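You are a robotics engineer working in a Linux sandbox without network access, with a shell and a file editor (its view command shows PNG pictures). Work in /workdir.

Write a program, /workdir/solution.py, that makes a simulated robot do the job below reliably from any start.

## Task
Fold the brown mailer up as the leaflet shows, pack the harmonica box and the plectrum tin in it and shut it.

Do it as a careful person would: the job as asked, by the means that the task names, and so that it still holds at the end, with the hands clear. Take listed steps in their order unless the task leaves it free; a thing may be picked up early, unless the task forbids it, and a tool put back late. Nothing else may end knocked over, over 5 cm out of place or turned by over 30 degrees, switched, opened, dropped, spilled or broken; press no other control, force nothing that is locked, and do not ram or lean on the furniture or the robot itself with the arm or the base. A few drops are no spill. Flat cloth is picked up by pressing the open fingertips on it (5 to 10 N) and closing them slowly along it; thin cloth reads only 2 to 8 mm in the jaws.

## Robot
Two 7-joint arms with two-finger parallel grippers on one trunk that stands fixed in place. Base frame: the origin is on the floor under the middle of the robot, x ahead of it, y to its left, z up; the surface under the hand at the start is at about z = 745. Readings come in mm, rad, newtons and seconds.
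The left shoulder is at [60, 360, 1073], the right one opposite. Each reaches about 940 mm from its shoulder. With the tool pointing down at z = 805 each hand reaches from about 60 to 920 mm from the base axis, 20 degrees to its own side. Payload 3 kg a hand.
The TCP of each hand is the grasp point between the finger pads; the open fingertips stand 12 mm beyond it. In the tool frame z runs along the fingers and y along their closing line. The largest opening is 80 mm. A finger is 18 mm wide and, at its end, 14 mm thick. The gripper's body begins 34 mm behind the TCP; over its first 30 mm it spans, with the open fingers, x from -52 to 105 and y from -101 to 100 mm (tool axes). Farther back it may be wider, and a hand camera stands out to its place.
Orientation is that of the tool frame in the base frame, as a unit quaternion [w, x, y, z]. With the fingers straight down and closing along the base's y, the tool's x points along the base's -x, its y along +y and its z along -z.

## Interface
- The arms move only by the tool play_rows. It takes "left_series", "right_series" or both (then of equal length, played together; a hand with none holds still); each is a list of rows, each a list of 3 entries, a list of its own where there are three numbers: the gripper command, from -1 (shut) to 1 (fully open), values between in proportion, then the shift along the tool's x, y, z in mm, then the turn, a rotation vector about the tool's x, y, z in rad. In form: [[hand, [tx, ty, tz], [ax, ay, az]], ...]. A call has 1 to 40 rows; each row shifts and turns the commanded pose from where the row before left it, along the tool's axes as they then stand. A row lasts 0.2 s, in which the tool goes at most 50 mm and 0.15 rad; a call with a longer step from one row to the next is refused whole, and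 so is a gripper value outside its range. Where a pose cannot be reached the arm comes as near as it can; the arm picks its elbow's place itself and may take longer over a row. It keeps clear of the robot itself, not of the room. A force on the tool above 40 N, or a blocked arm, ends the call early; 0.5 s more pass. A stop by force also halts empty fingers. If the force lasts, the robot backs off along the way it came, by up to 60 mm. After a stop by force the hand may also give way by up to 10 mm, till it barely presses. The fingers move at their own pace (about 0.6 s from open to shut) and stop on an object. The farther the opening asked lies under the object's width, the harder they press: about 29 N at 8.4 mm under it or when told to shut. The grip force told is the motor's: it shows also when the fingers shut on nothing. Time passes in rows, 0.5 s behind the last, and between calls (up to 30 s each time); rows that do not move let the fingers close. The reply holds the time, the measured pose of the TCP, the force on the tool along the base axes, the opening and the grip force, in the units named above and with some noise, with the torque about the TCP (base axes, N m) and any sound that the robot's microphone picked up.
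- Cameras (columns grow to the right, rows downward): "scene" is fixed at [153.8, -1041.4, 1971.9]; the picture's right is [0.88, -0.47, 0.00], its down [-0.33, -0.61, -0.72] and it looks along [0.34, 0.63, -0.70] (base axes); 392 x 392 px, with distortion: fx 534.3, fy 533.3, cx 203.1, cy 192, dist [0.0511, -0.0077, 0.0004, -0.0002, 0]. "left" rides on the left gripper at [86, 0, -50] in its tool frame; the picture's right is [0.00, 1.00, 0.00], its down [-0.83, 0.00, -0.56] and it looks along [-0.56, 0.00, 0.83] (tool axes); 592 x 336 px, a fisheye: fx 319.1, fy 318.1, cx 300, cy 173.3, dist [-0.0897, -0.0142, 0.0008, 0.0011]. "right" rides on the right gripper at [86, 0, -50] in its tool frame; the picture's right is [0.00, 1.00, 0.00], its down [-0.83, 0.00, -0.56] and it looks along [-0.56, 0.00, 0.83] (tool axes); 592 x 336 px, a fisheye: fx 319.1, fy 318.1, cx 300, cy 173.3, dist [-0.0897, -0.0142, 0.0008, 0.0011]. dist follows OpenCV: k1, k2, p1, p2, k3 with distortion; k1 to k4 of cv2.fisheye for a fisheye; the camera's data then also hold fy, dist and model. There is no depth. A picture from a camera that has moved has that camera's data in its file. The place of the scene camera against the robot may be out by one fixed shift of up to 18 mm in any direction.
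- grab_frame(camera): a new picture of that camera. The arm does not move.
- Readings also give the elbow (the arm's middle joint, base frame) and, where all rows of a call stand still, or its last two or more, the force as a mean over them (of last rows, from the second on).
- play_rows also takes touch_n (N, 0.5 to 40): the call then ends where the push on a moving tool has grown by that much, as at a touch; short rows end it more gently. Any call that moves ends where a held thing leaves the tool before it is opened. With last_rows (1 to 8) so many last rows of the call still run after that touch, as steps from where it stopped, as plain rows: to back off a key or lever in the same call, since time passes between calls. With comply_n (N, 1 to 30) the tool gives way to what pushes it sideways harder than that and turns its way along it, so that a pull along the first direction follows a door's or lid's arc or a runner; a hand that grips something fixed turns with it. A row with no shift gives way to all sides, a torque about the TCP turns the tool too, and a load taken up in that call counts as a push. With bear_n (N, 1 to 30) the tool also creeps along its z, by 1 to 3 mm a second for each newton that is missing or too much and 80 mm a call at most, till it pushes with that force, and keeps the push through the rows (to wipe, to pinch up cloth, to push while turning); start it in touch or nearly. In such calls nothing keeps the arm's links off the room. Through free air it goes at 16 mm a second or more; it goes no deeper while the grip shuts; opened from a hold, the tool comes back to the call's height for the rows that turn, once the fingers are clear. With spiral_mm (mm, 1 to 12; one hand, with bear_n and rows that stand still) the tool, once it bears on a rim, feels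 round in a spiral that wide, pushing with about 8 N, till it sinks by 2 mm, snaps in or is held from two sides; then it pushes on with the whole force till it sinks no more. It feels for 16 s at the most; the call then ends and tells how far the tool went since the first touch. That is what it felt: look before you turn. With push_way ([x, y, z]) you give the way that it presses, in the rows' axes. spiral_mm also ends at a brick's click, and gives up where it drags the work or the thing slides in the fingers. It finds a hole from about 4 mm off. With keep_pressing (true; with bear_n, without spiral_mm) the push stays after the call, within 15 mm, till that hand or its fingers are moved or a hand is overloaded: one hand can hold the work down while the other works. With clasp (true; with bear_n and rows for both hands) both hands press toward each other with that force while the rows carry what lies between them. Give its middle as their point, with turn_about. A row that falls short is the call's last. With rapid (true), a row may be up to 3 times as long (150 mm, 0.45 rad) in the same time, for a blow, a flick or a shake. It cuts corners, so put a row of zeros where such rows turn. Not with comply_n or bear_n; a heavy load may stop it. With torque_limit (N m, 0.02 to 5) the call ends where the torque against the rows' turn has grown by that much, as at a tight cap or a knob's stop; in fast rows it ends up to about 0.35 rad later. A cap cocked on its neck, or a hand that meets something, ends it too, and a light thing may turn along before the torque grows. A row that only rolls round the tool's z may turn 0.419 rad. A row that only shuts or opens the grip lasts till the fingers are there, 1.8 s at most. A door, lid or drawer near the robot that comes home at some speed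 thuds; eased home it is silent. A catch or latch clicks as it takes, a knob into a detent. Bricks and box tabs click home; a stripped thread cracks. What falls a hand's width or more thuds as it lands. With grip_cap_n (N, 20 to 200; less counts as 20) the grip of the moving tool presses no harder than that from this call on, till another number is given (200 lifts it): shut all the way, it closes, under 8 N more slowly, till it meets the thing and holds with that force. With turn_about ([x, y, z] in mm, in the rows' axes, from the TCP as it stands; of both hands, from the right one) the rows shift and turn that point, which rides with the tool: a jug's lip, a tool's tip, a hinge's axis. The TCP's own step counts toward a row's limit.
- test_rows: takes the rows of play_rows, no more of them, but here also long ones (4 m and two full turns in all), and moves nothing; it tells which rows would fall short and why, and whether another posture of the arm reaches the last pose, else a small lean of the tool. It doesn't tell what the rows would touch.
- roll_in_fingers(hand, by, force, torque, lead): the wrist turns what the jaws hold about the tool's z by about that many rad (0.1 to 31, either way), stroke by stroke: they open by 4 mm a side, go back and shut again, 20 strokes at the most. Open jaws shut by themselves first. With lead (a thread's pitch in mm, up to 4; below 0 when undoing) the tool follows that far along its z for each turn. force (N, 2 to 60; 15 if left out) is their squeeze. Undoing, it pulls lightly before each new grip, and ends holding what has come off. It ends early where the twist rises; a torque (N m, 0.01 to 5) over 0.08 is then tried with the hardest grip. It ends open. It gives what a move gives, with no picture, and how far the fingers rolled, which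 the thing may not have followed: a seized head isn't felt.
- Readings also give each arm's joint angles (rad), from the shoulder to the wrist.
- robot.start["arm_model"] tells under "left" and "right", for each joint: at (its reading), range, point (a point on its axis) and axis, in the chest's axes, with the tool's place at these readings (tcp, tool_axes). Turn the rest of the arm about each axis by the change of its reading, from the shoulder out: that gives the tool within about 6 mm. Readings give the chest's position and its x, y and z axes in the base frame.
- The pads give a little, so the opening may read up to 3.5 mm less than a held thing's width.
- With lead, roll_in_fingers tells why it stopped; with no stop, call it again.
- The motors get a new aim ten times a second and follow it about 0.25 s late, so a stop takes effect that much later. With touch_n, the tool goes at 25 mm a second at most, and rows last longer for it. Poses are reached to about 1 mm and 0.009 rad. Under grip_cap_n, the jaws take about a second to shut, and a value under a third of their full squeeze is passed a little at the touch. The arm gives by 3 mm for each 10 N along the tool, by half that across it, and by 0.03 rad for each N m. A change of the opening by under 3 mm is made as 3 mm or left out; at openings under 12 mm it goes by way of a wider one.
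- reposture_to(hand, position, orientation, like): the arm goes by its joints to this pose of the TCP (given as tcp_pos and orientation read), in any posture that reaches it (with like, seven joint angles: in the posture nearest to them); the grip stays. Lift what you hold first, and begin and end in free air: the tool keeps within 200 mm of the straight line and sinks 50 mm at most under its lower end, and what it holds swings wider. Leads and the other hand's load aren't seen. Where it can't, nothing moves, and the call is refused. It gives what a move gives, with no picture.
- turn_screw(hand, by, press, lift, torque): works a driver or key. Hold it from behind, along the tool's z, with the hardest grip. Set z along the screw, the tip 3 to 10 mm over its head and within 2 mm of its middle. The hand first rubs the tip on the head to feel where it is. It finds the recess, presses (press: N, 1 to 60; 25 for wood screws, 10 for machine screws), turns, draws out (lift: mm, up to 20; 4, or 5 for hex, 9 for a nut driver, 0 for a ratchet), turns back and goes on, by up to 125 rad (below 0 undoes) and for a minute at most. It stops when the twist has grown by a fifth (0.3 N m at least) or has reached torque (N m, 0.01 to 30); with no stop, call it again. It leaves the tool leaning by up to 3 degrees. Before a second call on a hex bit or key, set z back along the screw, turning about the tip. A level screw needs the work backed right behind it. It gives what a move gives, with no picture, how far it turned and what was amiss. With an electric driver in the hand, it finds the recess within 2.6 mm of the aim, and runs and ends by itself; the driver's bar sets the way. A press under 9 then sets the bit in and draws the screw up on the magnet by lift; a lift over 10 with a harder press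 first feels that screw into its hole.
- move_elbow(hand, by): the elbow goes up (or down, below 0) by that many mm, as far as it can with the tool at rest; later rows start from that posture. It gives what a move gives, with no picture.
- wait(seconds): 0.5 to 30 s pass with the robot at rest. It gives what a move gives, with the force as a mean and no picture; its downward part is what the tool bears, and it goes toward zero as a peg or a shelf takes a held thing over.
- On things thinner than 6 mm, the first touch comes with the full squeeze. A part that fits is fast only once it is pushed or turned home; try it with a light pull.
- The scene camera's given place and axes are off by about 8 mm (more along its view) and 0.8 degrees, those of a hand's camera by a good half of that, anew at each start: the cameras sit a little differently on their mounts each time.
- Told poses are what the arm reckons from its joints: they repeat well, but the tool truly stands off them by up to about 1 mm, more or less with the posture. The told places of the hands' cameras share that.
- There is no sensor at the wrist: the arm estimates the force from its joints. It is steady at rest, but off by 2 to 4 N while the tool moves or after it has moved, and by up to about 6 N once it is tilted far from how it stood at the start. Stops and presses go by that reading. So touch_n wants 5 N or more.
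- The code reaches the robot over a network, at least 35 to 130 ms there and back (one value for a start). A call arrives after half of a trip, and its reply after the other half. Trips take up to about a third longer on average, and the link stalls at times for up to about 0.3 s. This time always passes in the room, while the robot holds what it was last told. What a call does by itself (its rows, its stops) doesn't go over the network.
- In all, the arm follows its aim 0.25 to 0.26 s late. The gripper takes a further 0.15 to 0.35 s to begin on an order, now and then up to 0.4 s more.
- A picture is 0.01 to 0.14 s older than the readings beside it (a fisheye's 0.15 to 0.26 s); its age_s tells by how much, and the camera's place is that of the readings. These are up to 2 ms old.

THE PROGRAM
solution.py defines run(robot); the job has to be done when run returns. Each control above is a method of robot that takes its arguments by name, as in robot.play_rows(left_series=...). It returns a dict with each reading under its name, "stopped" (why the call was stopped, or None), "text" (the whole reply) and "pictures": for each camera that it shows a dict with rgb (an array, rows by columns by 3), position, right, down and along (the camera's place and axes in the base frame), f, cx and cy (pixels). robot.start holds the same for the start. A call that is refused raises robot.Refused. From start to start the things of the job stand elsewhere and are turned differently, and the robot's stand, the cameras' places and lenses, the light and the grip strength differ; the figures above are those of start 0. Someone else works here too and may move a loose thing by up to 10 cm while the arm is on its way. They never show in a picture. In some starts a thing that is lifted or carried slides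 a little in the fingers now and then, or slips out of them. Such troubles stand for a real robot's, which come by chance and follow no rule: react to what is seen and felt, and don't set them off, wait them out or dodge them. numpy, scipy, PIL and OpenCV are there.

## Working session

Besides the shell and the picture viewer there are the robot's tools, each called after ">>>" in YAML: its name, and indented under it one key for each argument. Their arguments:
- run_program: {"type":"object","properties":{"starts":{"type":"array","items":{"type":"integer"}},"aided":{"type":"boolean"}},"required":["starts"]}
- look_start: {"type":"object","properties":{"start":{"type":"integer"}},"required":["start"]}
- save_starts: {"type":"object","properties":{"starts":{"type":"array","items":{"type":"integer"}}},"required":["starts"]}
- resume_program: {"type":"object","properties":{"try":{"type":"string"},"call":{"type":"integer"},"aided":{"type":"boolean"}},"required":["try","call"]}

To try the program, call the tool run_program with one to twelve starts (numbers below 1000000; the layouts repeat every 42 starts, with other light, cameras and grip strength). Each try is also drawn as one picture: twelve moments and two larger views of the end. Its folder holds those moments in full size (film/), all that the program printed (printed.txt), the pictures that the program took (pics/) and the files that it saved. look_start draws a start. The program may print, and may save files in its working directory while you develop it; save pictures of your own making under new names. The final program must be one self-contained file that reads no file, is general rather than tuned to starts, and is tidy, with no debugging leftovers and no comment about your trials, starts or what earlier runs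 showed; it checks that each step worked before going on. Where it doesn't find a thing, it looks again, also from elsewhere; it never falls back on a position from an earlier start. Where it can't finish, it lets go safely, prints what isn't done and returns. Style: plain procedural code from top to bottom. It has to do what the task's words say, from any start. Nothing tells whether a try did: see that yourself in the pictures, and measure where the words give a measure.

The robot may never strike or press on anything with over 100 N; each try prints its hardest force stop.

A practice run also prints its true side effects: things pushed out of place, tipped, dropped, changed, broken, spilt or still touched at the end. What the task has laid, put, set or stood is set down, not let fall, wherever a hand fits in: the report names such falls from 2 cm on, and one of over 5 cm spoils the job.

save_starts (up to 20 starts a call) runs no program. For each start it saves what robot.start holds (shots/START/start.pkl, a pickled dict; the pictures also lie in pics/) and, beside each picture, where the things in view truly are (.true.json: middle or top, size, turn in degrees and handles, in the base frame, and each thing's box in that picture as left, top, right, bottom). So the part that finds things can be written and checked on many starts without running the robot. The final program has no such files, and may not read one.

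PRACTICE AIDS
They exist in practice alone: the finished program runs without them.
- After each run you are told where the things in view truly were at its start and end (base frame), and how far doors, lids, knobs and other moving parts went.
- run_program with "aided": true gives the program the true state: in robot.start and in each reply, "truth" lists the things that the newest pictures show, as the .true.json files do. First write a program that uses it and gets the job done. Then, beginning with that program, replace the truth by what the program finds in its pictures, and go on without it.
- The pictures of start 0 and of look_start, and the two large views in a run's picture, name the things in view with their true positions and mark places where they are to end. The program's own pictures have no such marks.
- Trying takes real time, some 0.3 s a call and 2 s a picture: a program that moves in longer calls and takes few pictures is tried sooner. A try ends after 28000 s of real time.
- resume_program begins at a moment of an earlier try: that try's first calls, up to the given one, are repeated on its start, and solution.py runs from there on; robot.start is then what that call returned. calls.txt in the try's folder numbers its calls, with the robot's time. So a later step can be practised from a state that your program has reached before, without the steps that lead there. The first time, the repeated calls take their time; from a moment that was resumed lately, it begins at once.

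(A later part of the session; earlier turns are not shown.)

```bash
cd /workdir && cat p/4_fold.py
```

```text
# ---------------------------------------------------------------- watching and holding the mailer

def near(panel):
    """The name of a panel on the worker's side."""
    return worker() + " " + panel


def angle_of(panel):
    return S.mailer.get(panel, 0)


def look(changed=None):
    """Look at the mailer with the worker, and with the holder if it is free, and take up its frame."""
    views = []
    for place, azimuth in (((190, -30, 250), -30), ((150, -90, 330), -65), ((230, 60, 320), 0)):
        if S.holding:
            move(at(place, aim(azimuth), jaw=80), rest=2)
            settle(worker())
            views.append(shoot(worker()))
        else:
            views += shoot_both(place, aim(azimuth))
        if track(views, changed or {}):
            set_frame(S.mailer["x"], S.mailer["y"], S.mailer["yaw"])
            return
    raise RuntimeError("the mailer does not look as it should")


def back_off():
    """After a move was cut short, take the worker, and a holder that has no hold, up and away."""
    for hand, outward in ((worker(), 1), (holder(), -1))[:1 if S.holding else 2]:
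        S.aimed[hand] = measured(hand)
        for point in (by(hand, jaw=max(S.jaw[hand], 30)), by(hand, (15 * outward, 0, 40), speed=40),
                      by(hand, (60 * outward, 0, 110), speed=100)):
            move_hand(hand, point, rest=2, may_stop=True)


def fold(step, panel, expected, least, also=()):
    """Do a step until a look shows that it has folded a panel by the least angle."""
    for _ in range(3):
        try:
            step()
        except RuntimeError as trouble:
            print("Trouble with the %s: %s" % (panel, trouble))
            back_off()
        S.mailer[panel] = expected
        look({panel: (0, expected + 25), **dict(also)})
        if angle_of(panel) >= least:
            return
    raise RuntimeError("the %s does not stay folded" % panel)


def hold_flap():
    """Press the holder's side of the blank on the table."""
    axes = aim(180, 15)
    stand_by(holder())
    move(hold=[at((-200, 0, 110), axes, jaw=70), at((-195, 0, 40), axes), at((-195, 0, 10), axes, speed=120)], rest=2)
    bear_down(15)
    S.holding = True


def lift_off_flap():
    move([by(worker(), (0, 0, 12), speed=40), by(worker(), (0, 0, 90), speed=120), at((280, 0, 150), DOWN)])


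# ---------------------------------------------------------------- front and back wall

def peg(angle, x=54, lift=0, speed=None):
    """Waypoint with a finger under the tuck flap's side, where it holds lid and back wall at an angle."""
    c, s = cos_sin(angle)
    below = np.interp(angle, [15, 90, 120, 170], [9, 10, 10, 2])
    axes = aim(-90, 0, np.interp(angle, [115, 165], [-62, -15]))
    return at((x, 56.5 + 203 * c + below * s, 1.5 + 203 * s - below * c + lift), axes, (0, -40, 12), 80, speed)


def start_back_wall():
    """Tip the blank over the table's edge to get a finger under the lid, and crease the back wall."""
    lay_out()
    move([at((220, 200, 160), DOWN), peg(14, 110, 30), peg(14, 100)],
         [at((-30, -108, 70), DOWN, jaw=10), at((-30, -108, 8), DOWN), at((-30, -108, -9), DOWN, speed=30)], rest=1)
    move(peg(14, speed=60))
    axes = aim(-90, -5)
    move(hold=[at((-30, -108, 8), DOWN, speed=40), at((-30, -108, 35), DOWN),
               at((-15, -15, 35), axes, jaw=80), at((-15, -15, 10), axes, speed=120)], rest=2)
    bear_down(15)
    move([peg(angle, speed=120) for angle in (30, 45, 60, 75)]
         + [peg(50), peg(30), peg(18), peg(18, 100), peg(18, 150, 40)])
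    way, axes = S.place["x"] - S.mailer["x"], aim(-90, -3)
    move(hold=[by(holder(), (0, 0, 13), speed=50), at((0, 36, 9), axes, speed=120)], rest=1)
    move(hold=[at((0, 38, 2.8), axes, speed=15), at((0, 50 + way, 2.8), axes, speed=70),
               at((0, 46 + way, 2.8), axes, speed=40), at((0, 40 + way, 20), axes, speed=60),
               at((-60, 10 + way, 110), DOWN)])
    x, y = placed(S.mailer, (0, way))
    S.mailer.update(x=x, y=y)
    set_frame(x, y, S.yaw)


def on_front(angle, x, jaw, reach=50, lift=0, lean=0, facing=None, speed=None):
    """Waypoint with the jaws astride the front wall at an angle, `reach` from its crease."""
    c, s = cos_sin(angle)
    axes = rx(90 - (facing or angle)) @ aim(0 if x > 0 else 180, lean)
    return at((x, -56.5 - reach * c, 1.5 + reach * s + lift), axes, TCP, jaw, speed)


def fold_front_wall():
    """Rock the blank onto its lid, which lifts the front wall into the jaws, and bend that past upright."""
    stand_by(holder())
    stand_by(worker(), ELBOW_IN)
    c, s = cos_sin(angle_of("back"))
    edge, axes = np.array([40, 56.5 - 163 * c, 1.5 + 163 * s]), rx(32) @ aim(0)
    move([at((220, -40, 190), aim(-30)), at((130, -120, 190), aim(0, 0, 20)), at(edge - 70 * axes[:, 2], axes, TCP, 60)],
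         [at((-40, 100, 70), DOWN, jaw=80), at((-40, 98, 45 * s / c + 14), DOWN), at((-40, 102, 4.5), DOWN, speed=40)])
    move(at(edge, axes, TCP, speed=80))
    move(hold=[at((-40, 102, 70), DOWN, speed=120), at((-220, 40, 140), DOWN)])
    move(by(worker(), jaw=0), rest=4)
    if not 1.5 < opening(worker()) < 6:
        raise RuntimeError("the front wall is not in the jaws")
    move([on_front(62, 40, 0, lift=6), on_front(75, 40, 0, lift=3), on_front(90, 40, 0, lift=3)], speed=80, rest=1)
    move([on_front(angle, 40, 0, lift=3) for angle in (105, 115, 125)], speed=100, rest=1)
    move([on_front(angle, 40, 0, lift=2) for angle in (105, 85, 66)], speed=150)
    free_card(40)
    move([on_front(66, 40, 40, 110), at((200, -60, 170), aim(-30))])


def fold_back_wall():
    """Swing the lid far over, so that the back wall stays nearly upright."""
    start = angle_of("back") - 7
    stand_by(worker())
    move([at((260, 100, 200), DOWN), peg(start, 120, 30), peg(start, 100), peg(start, speed=60)])
    move([peg(angle) for angle in (35, 50, 65, 80, 95, 110, 125, 140) if angle > start], speed=150, rest=1)
    move([peg(146), peg(152)], speed=70, rest=1)
    move([peg(angle) for angle in (140, 125, 110, 95, 80, 65)] + [peg(65, 170)])


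# ---------------------------------------------------------------- ears

HAND_CORNERS = np.array([(x, side * y, z) for side in (-1, 1) for x, y, z in (
    (9, 53, 12), (-9, 53, 12), (22, 100, -34), (-22, 100, -34), (29, 100, -48), (-29, 100, -48), (105, 22, -40))])

# An ear's angle, how far from its wall's crease the finger meets it, and the hand's azimuth, pitch and roll.
BACK_EAR_PATH = ((0, 24, 0, 30, -17), (15, 22, -15, 30, -20), (30, 20, -30, 28, -27), (45, 17, -45, 22, -30),
                 (60, 15, -60, 20, -31), (75, 15, -68, 16, -34), (90, 15, -76, 10, -38), (105, 15, -85, 4, -41),
                 (120, 15, -94, 0, -43), (135, 14, -105, 0, -43), (155, 14, -115, 0, -43), (176, 15, -122, 0, -43))
FRONT_EAR_PATH = ((0, 24, -135, 0, -32), (15, 22, -135, -4, -30), (30, 20, -130, -8, -30), (45, 17, -120, -14, -30),
                  (60, 15, -110, -12, -30), (75, 15, -105, -10, -30), (90, 15, -105, -10, -30),
                  (105, 15, -105, -10, -30), (120, 15, -105, -10, -25), (135, 14, -105, -10, -20),
                  (150, 14, -105, -10, -18))


def touching(place, normal, axes, finger, gap):
    """Where the TCP is when the tip of one wide open finger lies against a panel, whose normal points away from it."""
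    corners = np.array([(x, finger * y, 12) for x in (-8.8, 8.8) for y in (40, 40 + FINGER)]) @ axes.T
    ahead = corners @ normal
    contact = np.average(corners, 0, np.exp((ahead - ahead.max()) / 2))
    return place - contact + normal * (contact @ normal - ahead.max() - 1.5 - gap)


def on_ear(end, wall, entry, out=38, gap=0, speed=None):
    """Waypoint with a finger on the outer face of the back (end=1) or front (end=-1) wall's ear."""
    ear, height, *orientation = entry
    c, s = cos_sin(wall + 8 * cos_sin(ear)[0])
    up, inward = np.array([0, end * c, s]), np.array([0, -end * s, c])
    c, s = cos_sin(ear)
    along, normal, axes = [c, 0, 0] + s * inward, c * inward - [s, 0, 0], aim(*orientation)
    tcp = touching([85, end * 56.5, 1.5] + height * up + out * along, normal, axes, -1, gap)
    lowest = (HAND_CORNERS @ axes.T + tcp)[:, 2].min()
    return at(tcp + up * max(0, 10 - lowest) / up[2], axes, TCP, 80, speed)


def sweep_ear(end, wall, path, approach):
    """Push an ear round until it nearly lies on its wall; it springs back to about a right angle."""
    stand_by(worker(), ELBOW_IN)
    move([approach, on_ear(end, wall, path[0], 105, 10), on_ear(end, wall, path[0], 70, 10),
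          on_ear(end, wall, path[0], gap=10, speed=80)])
    move([on_ear(end, wall, entry) for entry in path], speed=90, rest=1)
    move([on_ear(end, wall, entry, gap=2) for entry in path[-2:3:-1]]
         + [on_ear(end, wall, path[4], gap=12), at((220, end * 20, 130), aim(-90, 0, -20))], speed=120)


def fold_back_ear():
    sweep_ear(1, 67, BACK_EAR_PATH, at((300, 80, 150), aim(-45, 15)))


def fold_front_ear():
    sweep_ear(-1, np.clip(angle_of("front"), 50, 68), FRONT_EAR_PATH, at((240, -80, 120), aim(-120, 0, -25)))


# ---------------------------------------------------------------- side walls

def front_hold(angle, jaw=0, reach=30, lift=0.5, **options):
    return on_front(angle, -63.5, jaw, reach, lift, lean=12, **options)


def close_on_front():
    move(hold=by(holder(), jaw=0), rest=4)
    if not 1.5 < opening(holder()) < 6:
        raise RuntimeError("the front wall is not in the holder's jaws")
    S.holding = True


def hold_leaning_front():
    """Take the front wall so deep that the holder's body also comes down on the ears beside it."""
    stand_by(holder(), ELBOW_OUT)
    move(hold=[at((-160, -30, 170), aim(-135, 10)), front_hold(72, 70, 50, 70, facing=82),
               front_hold(72, 70, 50, -2, facing=82, speed=80), front_hold(82, 24, 50, speed=60),
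               front_hold(82, 10, 38, speed=60)], rest=1)
    move(hold=front_hold(82, 10, speed=10), rest=1)
    close_on_front()


def hold_upright_front():
    stand_by(holder(), ELBOW_OUT)
    move(hold=[at((-160, -30, 170), aim(-135, 10)), front_hold(85, 36, 38, 70), front_hold(85, 36, 38, speed=80)], rest=1)
    close_on_front()
    move(hold=front_hold(92, reach=38, speed=30), rest=1)


def let_go_of_front():
    free_card(30)
    move([by(worker(), (8, 0, 70), speed=120), at((160, -30, 170), aim(-45, 10)), at((260, 0, 170), DOWN)])


def straighten_walls():
    """Raise the back wall by the lid and turn the front wall upright; the holder's body then keeps the back ear down."""
    stand_by(worker())
    move([at((260, 100, 200), DOWN), peg(45, 150), peg(45)] + [peg(angle, speed=120) for angle in (60, 80, 95)], rest=1)
    move(hold=[front_hold(92, speed=30), front_hold(92, facing=95, speed=15)], rest=1)
    move([peg(80), peg(60), peg(60, 170), at((260, 0, 180), DOWN)])


def under_wall(angle, reach=116, speed=None):
    """Waypoint with the shut fingers under the side wall's flap, which stands at an angle."""
    c, s = cos_sin(angle)
    below = 1.5 + 14 * max(0, cos_sin(60 - angle)[1])
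    return at((88 + reach * c + below * s, -4, 1.5 + reach * s - below * c), aim(-90, 9, -30), (0, FINGER, 12), 0, speed)


def raise_side_wall():
    """Tilt the mailer by its front wall to get the worker under the flap, and push that upright."""
    stand_by(worker(), ELBOW_OUT)
    level = by(holder(), speed=40)
    pivot = S.origin + S.axes @ [-88 * S.side, 0, 0]
    tilt = S.axes @ ry(-15 * S.side) @ S.axes.T
    tilted = dict(level, tcp=pivot + tilt @ (level["tcp"] - pivot), axes=tilt @ level["axes"])
    move([under_wall(25, 190), under_wall(19, 145)], tilted, rest=1)
    move(under_wall(19, speed=60))
    move(hold=level, rest=1)
    move([under_wall(angle) for angle in (30, 45, 60, 75, 90)], speed=100, rest=1)


def over_wall(angle, reach, lean, jaw=46):
    """Waypoint with the outer finger on the inner wall, which is bent by an angle over the upright outer one."""
    (c, s), (half_c, half_s) = cos_sin(angle), cos_sin(angle / 2)
    axes, normal = aim(-90, np.interp(angle, [75, 130], [9, 2]), -lean), np.array([c, 0, s])
    edges = np.array([(0, jaw / 2, 12), (0, jaw / 2 + FINGER, 12)])
    clear = edges @ axes.T @ normal
    contact = np.average(edges, 0, np.exp((clear.min() - clear) / 1.5))
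    place = [88 - 6.5 * half_s - reach * s, np.interp(angle, [75, 130], [-4, 3]), 65 + 6.5 * half_c + reach * c]
    return at(place + normal * (1.5 + contact @ axes.T @ normal - clear.min()), axes, contact, jaw)


def astride_wall(x, z, jaw, lean=0, speed=None):
    return at((x, 3, z), aim(-90, 1, lean), jaw=jaw, speed=speed)


def roll_inner_wall():
    """Bend the inner wall over and down into the box, until the jaws have both walls between them."""
    move([over_wall(0, 46, 30, jaw) for jaw in (12, 24, 36, 46)], speed=60)
    move([over_wall(*entry) for entry in ((15, 44, 30), (30, 43, 28), (45, 42, 26), (60, 42, 24), (75, 41, 22),
                                          (90, 38, 20), (105, 37, 16), (120, 40, 10), (135, 46, 4, 42))], speed=60, rest=1)
    for z, jaw in ((30, 34), (28, 26), (27, 18)):
        move(astride_wall(91 - jaw / 2, z, jaw), speed=30, rest=2)
    if opening(worker()) > 25:
        raise RuntimeError("the inner wall is jammed")


def latch_inner_wall():
    """Pinch the walls together and press on their top with the palm, until both tabs click into the floor."""
    S.clicks = 0
    for depth in (15, 13, 11):
        move([astride_wall(84, 27, 28, 8), astride_wall(86, 26, 32, 15)], speed=60, may_stop=True)
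        move(astride_wall(90, 25, 0, 15), speed=15, rest=4, may_stop=True)
        if opening(worker()) < 20:
            move(astride_wall(84.8, 24, 4), speed=50, rest=1, may_stop=True)
            move(astride_wall(84.8, depth, 4), speed=8, rest=2, may_stop=True)
        if S.clicks >= 2:
            move(astride_wall(84.8, 20, 14), speed=20, rest=4, may_stop=True)
            move(astride_wall(84.8, 11, 14), speed=8, rest=2, may_stop=True)
            break
    move(astride_wall(84.8, 24, 30), speed=30, rest=3, may_stop=True)
    move([astride_wall(84.8, 100, 30, speed=100), at((220, 0, 150), DOWN)])
    if S.clicks < 2:
        raise RuntimeError("the tabs of the %s do not click home" % near("inner wall"))


def fold_side_wall():
    raise_side_wall()
    roll_inner_wall()
    latch_inner_wall()
    S.mailer.update({near(panel): 90 for panel in ("outer", "top", "inner", "front ear", "back ear")}, front=90, back=88)
    look({near("outer"): (0, 100)})
    if angle_of(near("outer")) < 75:
        raise RuntimeError("the %s wall does not stay up" % worker())


# ---------------------------------------------------------------- the lid's flaps

def fold_wing():
    """Push a wing of the upright lid round and pinch it flat; it springs back to a right angle."""
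    axes, lid, height = aim(0, 70), 55, 102

    def pushing(angle, out, gap=0):
        c, s = cos_sin(angle)
        x, y, _ = touching(np.array([77 + out * c, lid - out * s, 0]), np.array([-s, -c, 0]), axes, 1, gap)
        return at((x, y, height + 4), axes, TCP, 80)

    def pinching(y, jaw, x=55, speed=None):
        return at((x, y, height), axes, jaw=jaw, speed=speed)

    stand_by(worker())
    move([at((240, 60, 170), aim(-30, 35)), pushing(0, 100, 22), pushing(0, 36, 22)])
    move([pushing(*entry) for entry in ((0, 36), (20, 38), (40, 40), (60, 40), (80, 40), (100, 40), (115, 38), (130, 33))],
         speed=90, rest=1)
    move([pinching(62, 60), pinching(57, 40), pinching(54, 20)], speed=20, rest=2)
    move(pinching(53.5, 0), rest=4)
    move(pinching(53.5, 60), rest=3)
    move([pinching(60, 80, 110, 80), pinching(40, 80, 200)])


def hold_top():
    """Press on the top of the holder's side wall, with the hand lying low beside the box."""
    axes, edge = aim(0, -70), (-8.8, 0, 12)
    stand_by(holder())
    move(hold=[at((-220, -10, 150), ry(-35) @ aim(-45)), at((-190, -10, 120), axes, edge, 60),
               at((-86.5, -10, 88), axes, edge), at((-86.5, -10, 73.5), axes, edge, speed=60)], rest=2)
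    bear_down(18)
    S.holding = True


def lift_off_top():
    move([by(worker(), (0, 0, 12), speed=40), by(worker(), (25, 0, 35), speed=80),
          at((220, -10, 150), ry(35) @ aim(-135)), at((260, -10, 170), DOWN)])


def fold_tuck():
    """Pull the lid far back by its tuck flap, held upright, which creases the flap and leaves the box wide open."""
    def holding(lean, jaw=None, lift=0, speed=None):
        c, s = cos_sin(lean)
        return at((0, np.interp(lean, [-3, 30], [57, 61]) + 109.5 * s, 101 + 109.5 * c + lift), aim(0), TCP, jaw, speed)

    start = -3 if abs(angle_of("lid")) < 12 else -angle_of("lid")
    move([at((200, 40, 290), aim(0, 20)), holding(start, 60, 60), holding(start, speed=100)], rest=1)
    move(by(worker(), jaw=0), rest=4)
    if not 1.5 < opening(worker()) < 6:
        raise RuntimeError("the tuck flap is not in the jaws")
    move([holding(lean) for lean in (10, 25, 40, 55, 70, 85, 100, 108) if lean > start], speed=110, rest=1)
    move([holding(lean) for lean in (95, 80, 65, 55)], speed=130, rest=1)
    free_card(40)
    move([holding(55, lift=60), at((170, 60, 250), aim(-15))])
    S.mailer["lid"] = -54
```

```bash
cd /workdir && cat p/3_layout.py
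```

```text
# ---------------------------------------------------------------- the table and what lies on it

# Where the hands and the blank pass low over the table during the work (X, X, Y, Y).
WORK_ZONES = ((-335, 335, -150, 130), (-375, 375, -45, 45), (-150, 150, 0, 295), (0, 235, 0, 260))
OVERHANG = 78               # the floor's middle lies this far from the table's edge when the front wall overhangs
NEAREST = 470               # nearer to the robot, the arms are too cramped to fold
SHOULDER = (60, 360)
REACH = 790                 # from the shoulder, with the fingers down
EDGE_BLUR = 3               # by this much the table's colour ends short of its edge
CORNER = (137.5, 58)        # the corner between an ear and a side wall


def cover(polygons):
    """The cells of the grid under convex polygons, given by points in the base frame."""
    mask = np.zeros(GRID.shape[:2], np.uint8)
    for points in polygons:
        cells = (np.reshape(points, (-1, np.shape(points)[-1]))[:, :2] - GRID[0, 0]) / CELL
        cv2.fillConvexPoly(mask, cv2.convexHull(np.round(cells[:, ::-1]).astype(np.int32)), 1)
    return mask > 0


def placed(state, points):
    """Points of a thing's own frame in the base frame."""
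    return np.array(points, float) @ rz(state["yaw"])[:2, :2].T + [state["x"], state["y"]]


def zones(state):
    return cover(placed(state, rectangle(*zone)) for zone in WORK_ZONES)


def footprint(name):
    return cover(faces_of(name, S.mailer if name == "mailer" else S.items[name]))


def shoot_both(place, axes):
    point = at(place, axes, jaw=80)
    move(point, mirrored(point), rest=2)
    for hand in HANDS:
        settle(hand)
    return [shoot(hand) for hand in HANDS]


def update_items(views):
    for name in SIZES:
        state = find_item(name, views)
        if state:
            S.items[name] = state


def survey():
    """Find the blank and the items, map the table, and choose the place to work at."""
    views = []
    for x, y in ((500, 0), (560, 130), (560, -130)):
        set_frame(x, y, -90)
        views += shoot_both((170, -70, 370), aim(-100, -6)) + shoot_both((230, 60, 300), aim(5))
        blank = find_blank(views)
        if blank:
            S.mailer = calibrate(views, blank)
            green = plan_view(views, "table", 0)
            S.top = cover([GRID[green & blobs(shrink(green | footprint("mailer"), 1))[0]]])
            update_items(views)
            if len(S.items) == len(SIZES):
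                break
    else:
        raise RuntimeError("the mailer, the tin or the harmonica box is not to be seen")
    strip = np.stack(np.meshgrid(np.arange(200, 600), np.arange(-250, 251, 10), indexing="ij"), -1)
    on_table = plan_view(views[2:4], "table", 0, strip)
    S.edge = np.percentile(strip[on_table.argmax(0), 0, 0][on_table.any(0)], 30) - EDGE_BLUR
    loose = grow(footprint("mailer"), 3) | grow(footprint(TIN) | footprint(HARMONICA), 9)
    S.clutter = grow(shrink(shrink(S.top, 2) & ~green & ~loose, 1), 1)

    def drawback(place):
        off_table = cover([placed(place, rectangle(-300, 300, 0, 130))]) & ~S.top
        return ((grow(zones(place), 2) & S.clutter).sum() + off_table.sum() / 5
                + abs(place["y"]) / 20 + abs(place["x"] - 480) / 20)

    S.place = min((dict(x=max(S.edge + depth, NEAREST), y=y, yaw=-90)
                   for depth in range(90, 171, 10) for y in range(-120, 121, 10)), key=drawback)


def look_at_blank():
    """Look at the flat blank and the items with both hands."""
    for x, y, height in ((S.mailer["x"], S.mailer["y"], 300), (520, 0, 380)):
        set_frame(np.clip(x, 440, 600), np.clip(y, -120, 120), -90)
        point = at((190, -30, height), aim(-30))
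        reposture(worker(), point, ELBOW_UP)
        reposture(holder(), mirrored(point), ELBOW_UP)
        views = shoot_both((190, -30, height), aim(-30))
        update_items(views)
        blank = find_blank(views)
        if blank:
            S.mailer = blank
            return
    raise RuntimeError("the flat mailer is not to be seen")


# ---------------------------------------------------------------- picking up and setting down

def cramped(name):
    """Whether the item lies too far away for an upright hand, or too near a big thing."""
    item = S.items[name]
    body = cover([placed(item, rectangle(-29, 29, -101, 101))])
    far = np.hypot(item["x"] - SHOULDER[0], abs(item["y"]) - SHOULDER[1]) > REACH
    return far or (body & grow(shrink(S.clutter, 10), 10)).any()


def over_item(state, height, lean=0, **options):
    """Waypoint above an item with the jaws across it. A leaning hand takes it by its near end."""
    azimuth = wrap((state["yaw"] - S.yaw) * S.side + 80, 180) - 80
    x, y = local(state["x"], state["y"]) + 1.5 * lean * np.array(cos_sin(azimuth))
    return at((x, y, height), aim(azimuth, lean), **options)


def has_item(name):
    return 15 < opening(worker()) < SIZES[name][1] + 8


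def seek(name):
    """Look for an item from high above with the worker, at one place after another."""
    for x, y in ((260, 40), (200, 180), (150, -60)):
        move(at((x, y, 330), aim(-50), jaw=80), rest=2)
        state = find_item(name, [shoot(worker())])
        if state:
            S.items[name] = state
            return
    raise RuntimeError("the %s is not to be seen" % name)


def pick(name, height, lean=0):
    """Take an item with the worker's fingertips at a height, after a last look from right above it."""
    hand = worker()
    for _ in range(6):
        was = S.items[name]
        move(over_item(was, 130, lean, jaw=80), rest=2)
        settle(hand)
        state = find_item(name, [shoot(hand)])
        if not state:
            seek(name)
            continue
        S.items[name] = state
        if np.hypot(state["x"] - was["x"], state["y"] - was["y"]) > 20:
            continue
        move([over_item(state, 90, lean), over_item(state, 36, lean)], rest=1)
        if move(over_item(state, height, lean), speed=25, touch_n=8, may_stop=True):
            move(by(hand, jaw=0), rest=6, grip_cap_n=24, may_stop=True)
            if has_item(name):
                S.carried = name
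                return
        move(by(hand, jaw=80), rest=3, grip_cap_n=200)
        move(by(hand, (0, 0, 90)))
    raise RuntimeError("the %s cannot be picked up" % name)


def carry(path, speed=150):
    """Move the carried item. Returns whether it is still in the hand."""
    arrived = move(path, speed=speed, rest=1, may_stop=True)
    if not arrived:
        move(by(worker()), rest=4, may_stop=True)
    if has_item(S.carried):
        return arrived or move(path[-1], speed=speed, rest=1)
    S.carried = None
    move([by(worker(), (0, 0, 60), jaw=80)], grip_cap_n=200)
    return False


def release(gap):
    move(by(worker(), jaw=min(80, opening(worker()) + gap)), rest=4, grip_cap_n=200)
    S.carried = None


def put_down():
    """Set down whatever is carried, right where the hand is."""
    if S.carried:
        move(by(worker(), (0, 0, TABLE + 19 - measured(worker())["tcp"][2])), speed=25, touch_n=6, may_stop=True)
        release(6)


def parking_spot(name, avoid):
    """The free spot beside the work place that lies nearest to the item, or None."""
    length, width, _ = SIZES[name]
    item = S.items[name]
    taken = avoid | ~grow(S.top, 2) | footprint("mailer") | grow(footprint(TIN if name == HARMONICA else HARMONICA), 8)
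    own = np.ones((int(width + 24) // CELL | 1, int(length + 24) // CELL | 1), np.uint8)
    hand = np.ones((212 // CELL | 1, 80 // CELL | 1), np.uint8)
    free = (cv2.dilate(taken.astype(np.uint8), own) | cv2.dilate(S.clutter.astype(np.uint8), own)
            | cv2.dilate(S.clutter.astype(np.uint8), hand)) == 0
    ahead, aside = np.moveaxis(GRID - [S.place["x"], S.place["y"]], -1, 0)
    free &= (ahead < 300) & (abs(aside) > 200) & (abs(aside) < 340)
    distance = np.linalg.norm(GRID - [item["x"], item["y"]], axis=2) + ahead + 300 * (aside * (item["y"] - S.place["y"]) < 0)
    return dict(zip("xy", GRID[free][distance[free].argmin()]), yaw=-90) if free.any() else None


def park(name, spot):
    """Carry an item low over the table to a spot and set it down there."""
    lean = 15 if cramped(name) else 0
    pick(name, 9, lean)
    if carry([by(worker(), (0, -2 * lean, 36)), over_item(spot, 45, lean), over_item(spot, 22, lean)]):
        move(over_item(spot, 8, lean), speed=20, touch_n=6, may_stop=True)
        release(25)
        S.items[name] = spot
        move(by(worker(), (0, 0, 100)))


# ---------------------------------------------------------------- laying the blank straight

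def between(start, end, part):
    return dict(x=start["x"] + part * (end["x"] - start["x"]), y=start["y"] + part * (end["y"] - start["y"]),
                yaw=start["yaw"] + part * wrap(end["yaw"] - start["yaw"]))


def swept(start, end):
    """The cells that the blank and the pushing fingers pass over."""
    states = [between(start, end, part) for part in np.linspace(0, 1, 9)]
    fingers = rectangle(-175, 175, -85, 85)
    return cover([*(placed(state, fingers) for state in states),
                  *(polygon for state in states for polygon in faces_of("mailer", state)[::2])])


def stroke_toward(start, goal):
    """As much of the way to the goal as two fingers in corners of the blank can push it at once.

    Returns the end state and, for the right and the left wall, whether the finger stands behind it
    (+1) or before it (-1).
    """
    turn = np.clip(wrap(goal["yaw"] - start["yaw"]), -50, 50)
    in_line = (24 - np.sign(turn) * start["yaw"]) % 180     # after this turn the arms would cross
    if in_line > 10:
        turn = np.clip(turn, -in_line - 6, in_line + 6)
    axes = rz(start["yaw"] + turn / 2)[:2, :2]
    shift = axes.T @ [goal["x"] - start["x"], goal["y"] - start["y"]]
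    swing = 150 * np.radians(abs(turn))
    if abs(turn) > 15 or abs(shift[1]) < swing and abs(shift[0]) < 1.3 * abs(turn):
        shift *= min(1, 1.3 * abs(turn) / (np.linalg.norm(shift) + 1e-9))
        corners = (-1, 1) if turn > 0 else (1, -1)
    elif shift[1] > abs(shift[0]):
        shift, corners = np.array([np.clip(shift[0], -shift[1] / 2, shift[1] / 2), max(shift[1], swing)]), (-1, -1)
    else:
        shift, corners = np.array([shift[0], min(shift[1], -swing)]), (1, 1)
    x, y = axes @ shift
    return dict(x=start["x"] + x, y=start["y"] + y, yaw=start["yaw"] + turn), corners


def plan_strokes(state):
    """The strokes that take the blank to the table's edge, with its front wall toward the robot."""
    goal = dict(S.place, x=S.edge + OVERHANG)
    turning = dict(S.place, x=S.edge + 165)
    strokes = []
    while len(strokes) < 8:
        turn = abs(wrap(goal["yaw"] - state["yaw"]))
        if turn < 2.5 and abs(state["x"] - goal["x"]) < 4 and abs(state["y"] - goal["y"]) < 15:
            break
        end, corners = stroke_toward(state, turning if turn > 15 else goal)
        far = np.hypot(state["x"] - turning["x"], state["y"] - turning["y"]) > 25
        if turn > 15 and far and (grow(swept(state, end), 2) & S.clutter).any():
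            end, corners = stroke_toward(state, dict(turning, yaw=state["yaw"]))
        strokes.append((state, end, corners))
        state = end
    return strokes


def push_blank(start, end, corners):
    """Set a shut hand on the table in each of two corners of the blank and push it along."""
    middle = between(start, end, 0.5)
    walls = sorted((1, -1), key=lambda wall: placed(middle, (wall * 150, corners[wall < 0] * 67))[1])
    axes = aim(180 - 90 * round(middle["yaw"] / 90))
    aside, along = CORNER + abs(axes @ (8.8, FINGER, 0))[:2]

    def fingers(state, gap, heights, speed=None):
        set_frame(state["x"], state["y"], state["yaw"])
        return [at((wall * (aside + max(gap - 1, 0)), corners[wall < 0] * (along + gap), height),
                   axes, jaw=0, speed=speed) for wall, height in zip(walls, heights)]

    def apart(state):
        """Raised hands, on their own sides of the table."""
        right, left = fingers(state, 8, (70, 70))
        spread = np.array([0, max(0, 300 - left["tcp"][1] + right["tcp"][1]) / 2, 0])
        return [dict(right, tcp=right["tcp"] - spread), dict(left, tcp=left["tcp"] + spread)]

    def go(*pairs, **options):
        move([pair[0] for pair in pairs], [pair[1] for pair in pairs], **options)

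    go(apart(start), fingers(start, 8, (35, 35)), fingers(start, 8, (7, 7), 80), rest=1)
    go(fingers(start, 8, (-1.5, -1.5), 6), rest=1, may_stop=True)
    heights = [max(measured(hand)["tcp"][2] - FINGERTIPS[2] - TABLE, -0.7) + 0.4 for hand in (worker(), holder())]
    if max(heights) < 2.2:
        parts = np.linspace(0, 1, 2 + int(abs(end["yaw"] - start["yaw"]) / 6))
        go(fingers(start, 8, heights, 20), fingers(start, 1, heights, 30),
           *[fingers(between(start, end, part), 0, heights, 70) for part in parts],
           fingers(end, 0.1, heights, 0.5), fingers(end, 7, (3, 3), 40))
        start = end
    go(fingers(start, 8, (40, 40)), apart(start))


def clear_the_way(strokes):
    """Set an item aside that lies where the work needs room. Returns whether there was one."""
    needed = zones(S.place if strokes else dict(S.place, y=S.mailer["y"]))
    passed = [swept(start, end) for start, end, _ in strokes]
    ever, next_up = np.any([needed, *passed], 0), [*passed, needed][0]
    for name in SIZES:
        spot = None
        if cramped(name) or (footprint(name) & ever).any():
            spot = parking_spot(name, ever)
        if not spot and (footprint(name) & next_up).any():
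            spot = parking_spot(name, next_up)
        if spot:
            S.side = 1 if spot["y"] + S.items[name]["y"] < 0 else -1
            move(hold=at((-430, -60, 300), aim(-150)))
            park(name, spot)
            stand_by(worker())
            return True
    return False


def lay_out():
    """Clear the items out of the way and push the blank to the table's edge."""
    for attempt in range(16):
        strokes = plan_strokes(S.mailer)
        try:
            if attempt < 10 and clear_the_way(strokes):
                S.side = 1
            elif strokes:
                push_blank(*strokes[0])
            else:
                set_frame(S.mailer["x"], S.mailer["y"], S.mailer["yaw"])
                return
        except RuntimeError as trouble:
            print("Trouble while laying out: %s" % trouble)
            put_down()
            S.side = 1
            for hand in HANDS:
                move_hand(hand, by(hand, (0, 0, max(0, TABLE + 120 - S.aimed[hand]["tcp"][2]))), speed=80, may_stop=True)
        look_at_blank()
    raise RuntimeError("the blank cannot be laid straight")
```

```bash
cd /workdir && cat p/5_pack.py
```

```text
# ---------------------------------------------------------------- packing and shutting

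def work_on_side_of(name):
    """Make the hand on an item's side the worker."""
    if local(S.items[name]["x"], S.items[name]["y"])[0] < 0:
        S.side = -S.side
        hold_top()
        lift_off_top()


def look_inside(name):
    """Where an item lies in the box, as X, Y and its turn against the X axis, or None."""
    move(at((45, 0, 200), aim(0, -12), jaw=80), rest=2)
    state = find_item(name, [shoot(worker())], 3)
    if not state:
        return None
    S.items[name] = state
    x, y = local(state["x"], state["y"])
    return (x, y, wrap((state["yaw"] - S.yaw) * S.side, 180)) if abs(x) < 80 and abs(y) < 55 else None


def put_in(name, grip_height, way_down):
    """Fetch an item and let it go low in the box, until a look shows it there."""
    for _ in range(4):
        work_on_side_of(name)
        spot = parking_spot(name, zones(S.mailer)) if cramped(name) else None
        move(at((200, 60, 230), aim(-40)))
        if spot:
            park(name, spot)
        pick(name, grip_height)
        azimuth = wrap((S.items[name]["yaw"] - S.yaw) * S.side + 80, 180) - 80
        if carry([by(worker(), (0, 0, 40)), at((210, 20, 60), aim(azimuth / 2)), at((190, 0, 95), aim(0)),
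                  at((0, 0, 95), aim(0))]) and carry(way_down(), 40):
            release(5)
            move([at((0, 0, 75), aim(0), speed=80), at((0, 0, 120), aim(0))])
        else:
            move(by(worker(), (0, 0, 60)))
        place = look_inside(name)
        if place:
            return place
    raise RuntimeError("the %s does not get into the box" % name)


def pack_tin():
    """Set the tin in the middle, the only place where the hand fits, and push it to the back wall."""
    place = put_in(TIN, 8, lambda: [at((0, 1, 60), aim(0), speed=100), at((0, 1, 22), aim(0))])
    axes, finger = aim(0, 0, -7), (0, -40 - FINGER, 12)
    for _ in range(3):
        x, y, turn = place
        if y > 23 and abs(turn) < 12:
            return
        x = np.clip(x, -30, 30)
        move([at((x, -35, 75), axes, finger, 80), at((x, -35, 30), axes, finger, speed=100),
              at((x, -35, 17), axes, finger, speed=40)], rest=1)
        move(at((x, 3, 15), axes, finger), speed=40, rest=1)
        move([at((x, -8, 18), axes, finger, speed=60), at((x, -8, 100), axes, finger)])
        place = look_inside(TIN) or place
    raise RuntimeError("the tin leaves no room for the harmonica box")


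def pack_harmonica():
    axes = aim(0, 0, -8)
    put_in(HARMONICA, 13, lambda: [at((0, -12, 60), axes, speed=100), at((0, -14, 42), axes), at((0, -16.5, 31.5), axes)])


def on_lid(lid, tuck, lean, gap=0, speed=None):
    """Waypoint with the front finger on the tuck flap and, once the lid tips forward, the other on the lid."""
    c, s = cos_sin(lid)
    crease, top = np.array([0, 56.5 - 109.5 * s, 65 + 109.5 * c]), np.array([0, c, s])
    c, s = cos_sin(lid + tuck)
    along, outward, axes = np.array([0, -s, c]), np.array([0, c, s]), aim(0, 0, -lean)
    tilt = abs(axes[:, 1] @ outward) * FINGER / 2
    place = crease + 42 * along - axes[:, 1] * FINGER / 2 + outward * (1.5 + gap + tilt)
    jaw = np.interp(lid, [-25, 5], [20, 80]) if lid < 25 else min(80, (2.5 - top @ (place - crease)) / cos_sin(lid + lean)[0])
    return at(place, axes, (0, jaw / 2, 12), jaw, speed)


def shut_lid():
    """Swing the lid over with the tuck flap bent in, so that it slips behind the front wall, and press it home."""
    start, tuck = min(angle_of("lid"), 30) - 5, angle_of("tuck")
    stand_by(worker())
    behind = on_lid(start, tuck, -5, 12)
    above = dict(behind, tcp=behind["tcp"] + [0, 0, 50])
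    move([at((150, 80, 240), aim(-20)), above, behind])
    move([on_lid(*entry) for entry in ((-55, 52, -5), (-40, 58, 3), (-25, 62, 10), (-10, 66, 15), (5, 70, 18),
                                       (18, 76, 15), (30, 84, 10), (40, 94, 0), (48, 105, -8), (54, 112, -12),
                                       (60, 113, -15), (66, 111, -15)) if entry[0] > start], speed=80, rest=1)
    jaw = S.jaw[worker()]
    reach = (120.5 - jaw * cos_sin(15)[0]) / cos_sin(70)[1]

    def pressing(lid, further=0, speed=25):
        c, s = cos_sin(lid)
        place = (0, 56.5 - (reach + further) * s + 1.5 * c, 65 + (reach + further) * c + 1.5 * s)
        return at(place, aim(0, 0, 15), (0, -jaw / 2, 12), speed=speed)

    move([pressing(68, 3, 30), pressing(75, speed=40), pressing(83), pressing(90), pressing(92)], rest=2)
    move([pressing(88, speed=10), pressing(80, speed=20), by(worker(), (0, -5, 70)), at((200, -10, 200), aim(-30))])
    S.mailer["tuck"] = 88


# ---------------------------------------------------------------- the job

def fold_end_walls():
    lay_out()
    fold(start_back_wall, "back", 22, 10, {"tip": (0, 30)})
    S.mailer["tip"] = 0
    fold(fold_front_wall, "front", 61, 45, {"tip": (0, 30)})
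    hold_flap()
    S.mailer["tip"] = 0
    fold(fold_back_wall, "back", 72, 55)


def fold_ears():
    for side in (1, -1):
        if side != S.side:
            S.side = side
            hold_flap()
            lift_off_flap()
        fold(fold_back_ear, near("back ear"), 85, 35, {"back": (45, 90)})
        fold(fold_front_ear, near("front ear"), 85, 30, {"front": (35, 80)})


def fold_side_walls():
    S.side = 1
    hold_leaning_front()
    lift_off_flap()
    straighten_walls()
    S.mailer.update(front=91, back=84)
    look({"back": (55, 95)})
    fold_side_wall()
    S.side = -1
    let_go_of_front()
    S.holding = False
    look()
    hold_upright_front()
    fold_side_wall()


def fold_lid_flaps():
    fold(fold_wing, near("wing"), 92, 70)
    S.side = 1
    hold_top()
    let_go_of_front()
    fold(fold_wing, near("wing"), 92, 70)
    fold(fold_tuck, "tuck", 53, 30, {"lid": (-80, 10)})


def shut():
    look()
    fold(shut_lid, "lid", 90, 84, {"tuck": (30, 95)})
    S.side = -S.side
    lift_off_top()
    S.holding = False


def let_go():
    """Set down what is carried and take both hands up and clear."""
    put_down()
    S.holding = False
    back_off()


STEPS = ((survey, "finding the things"), (fold_end_walls, "folding the front and back walls up"),
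         (fold_ears, "folding the ears in"), (fold_side_walls, "folding the side walls"),
         (fold_lid_flaps, "folding the lid's flaps"), (pack_tin, "packing the plectrum tin"),
         (pack_harmonica, "packing the harmonica box"), (shut, "shutting the mailer"))


def run(robot):
    begin(robot)
    for done, (step, _) in enumerate(STEPS):
        try:
            step()
        except (RuntimeError, robot.Refused) as trouble:
            print("Stopped: %s. Not done: %s." % (trouble, "; ".join(what for _, what in STEPS[done:])))
            let_go()
            return
    print("The mailer is folded, packed and shut.")
```

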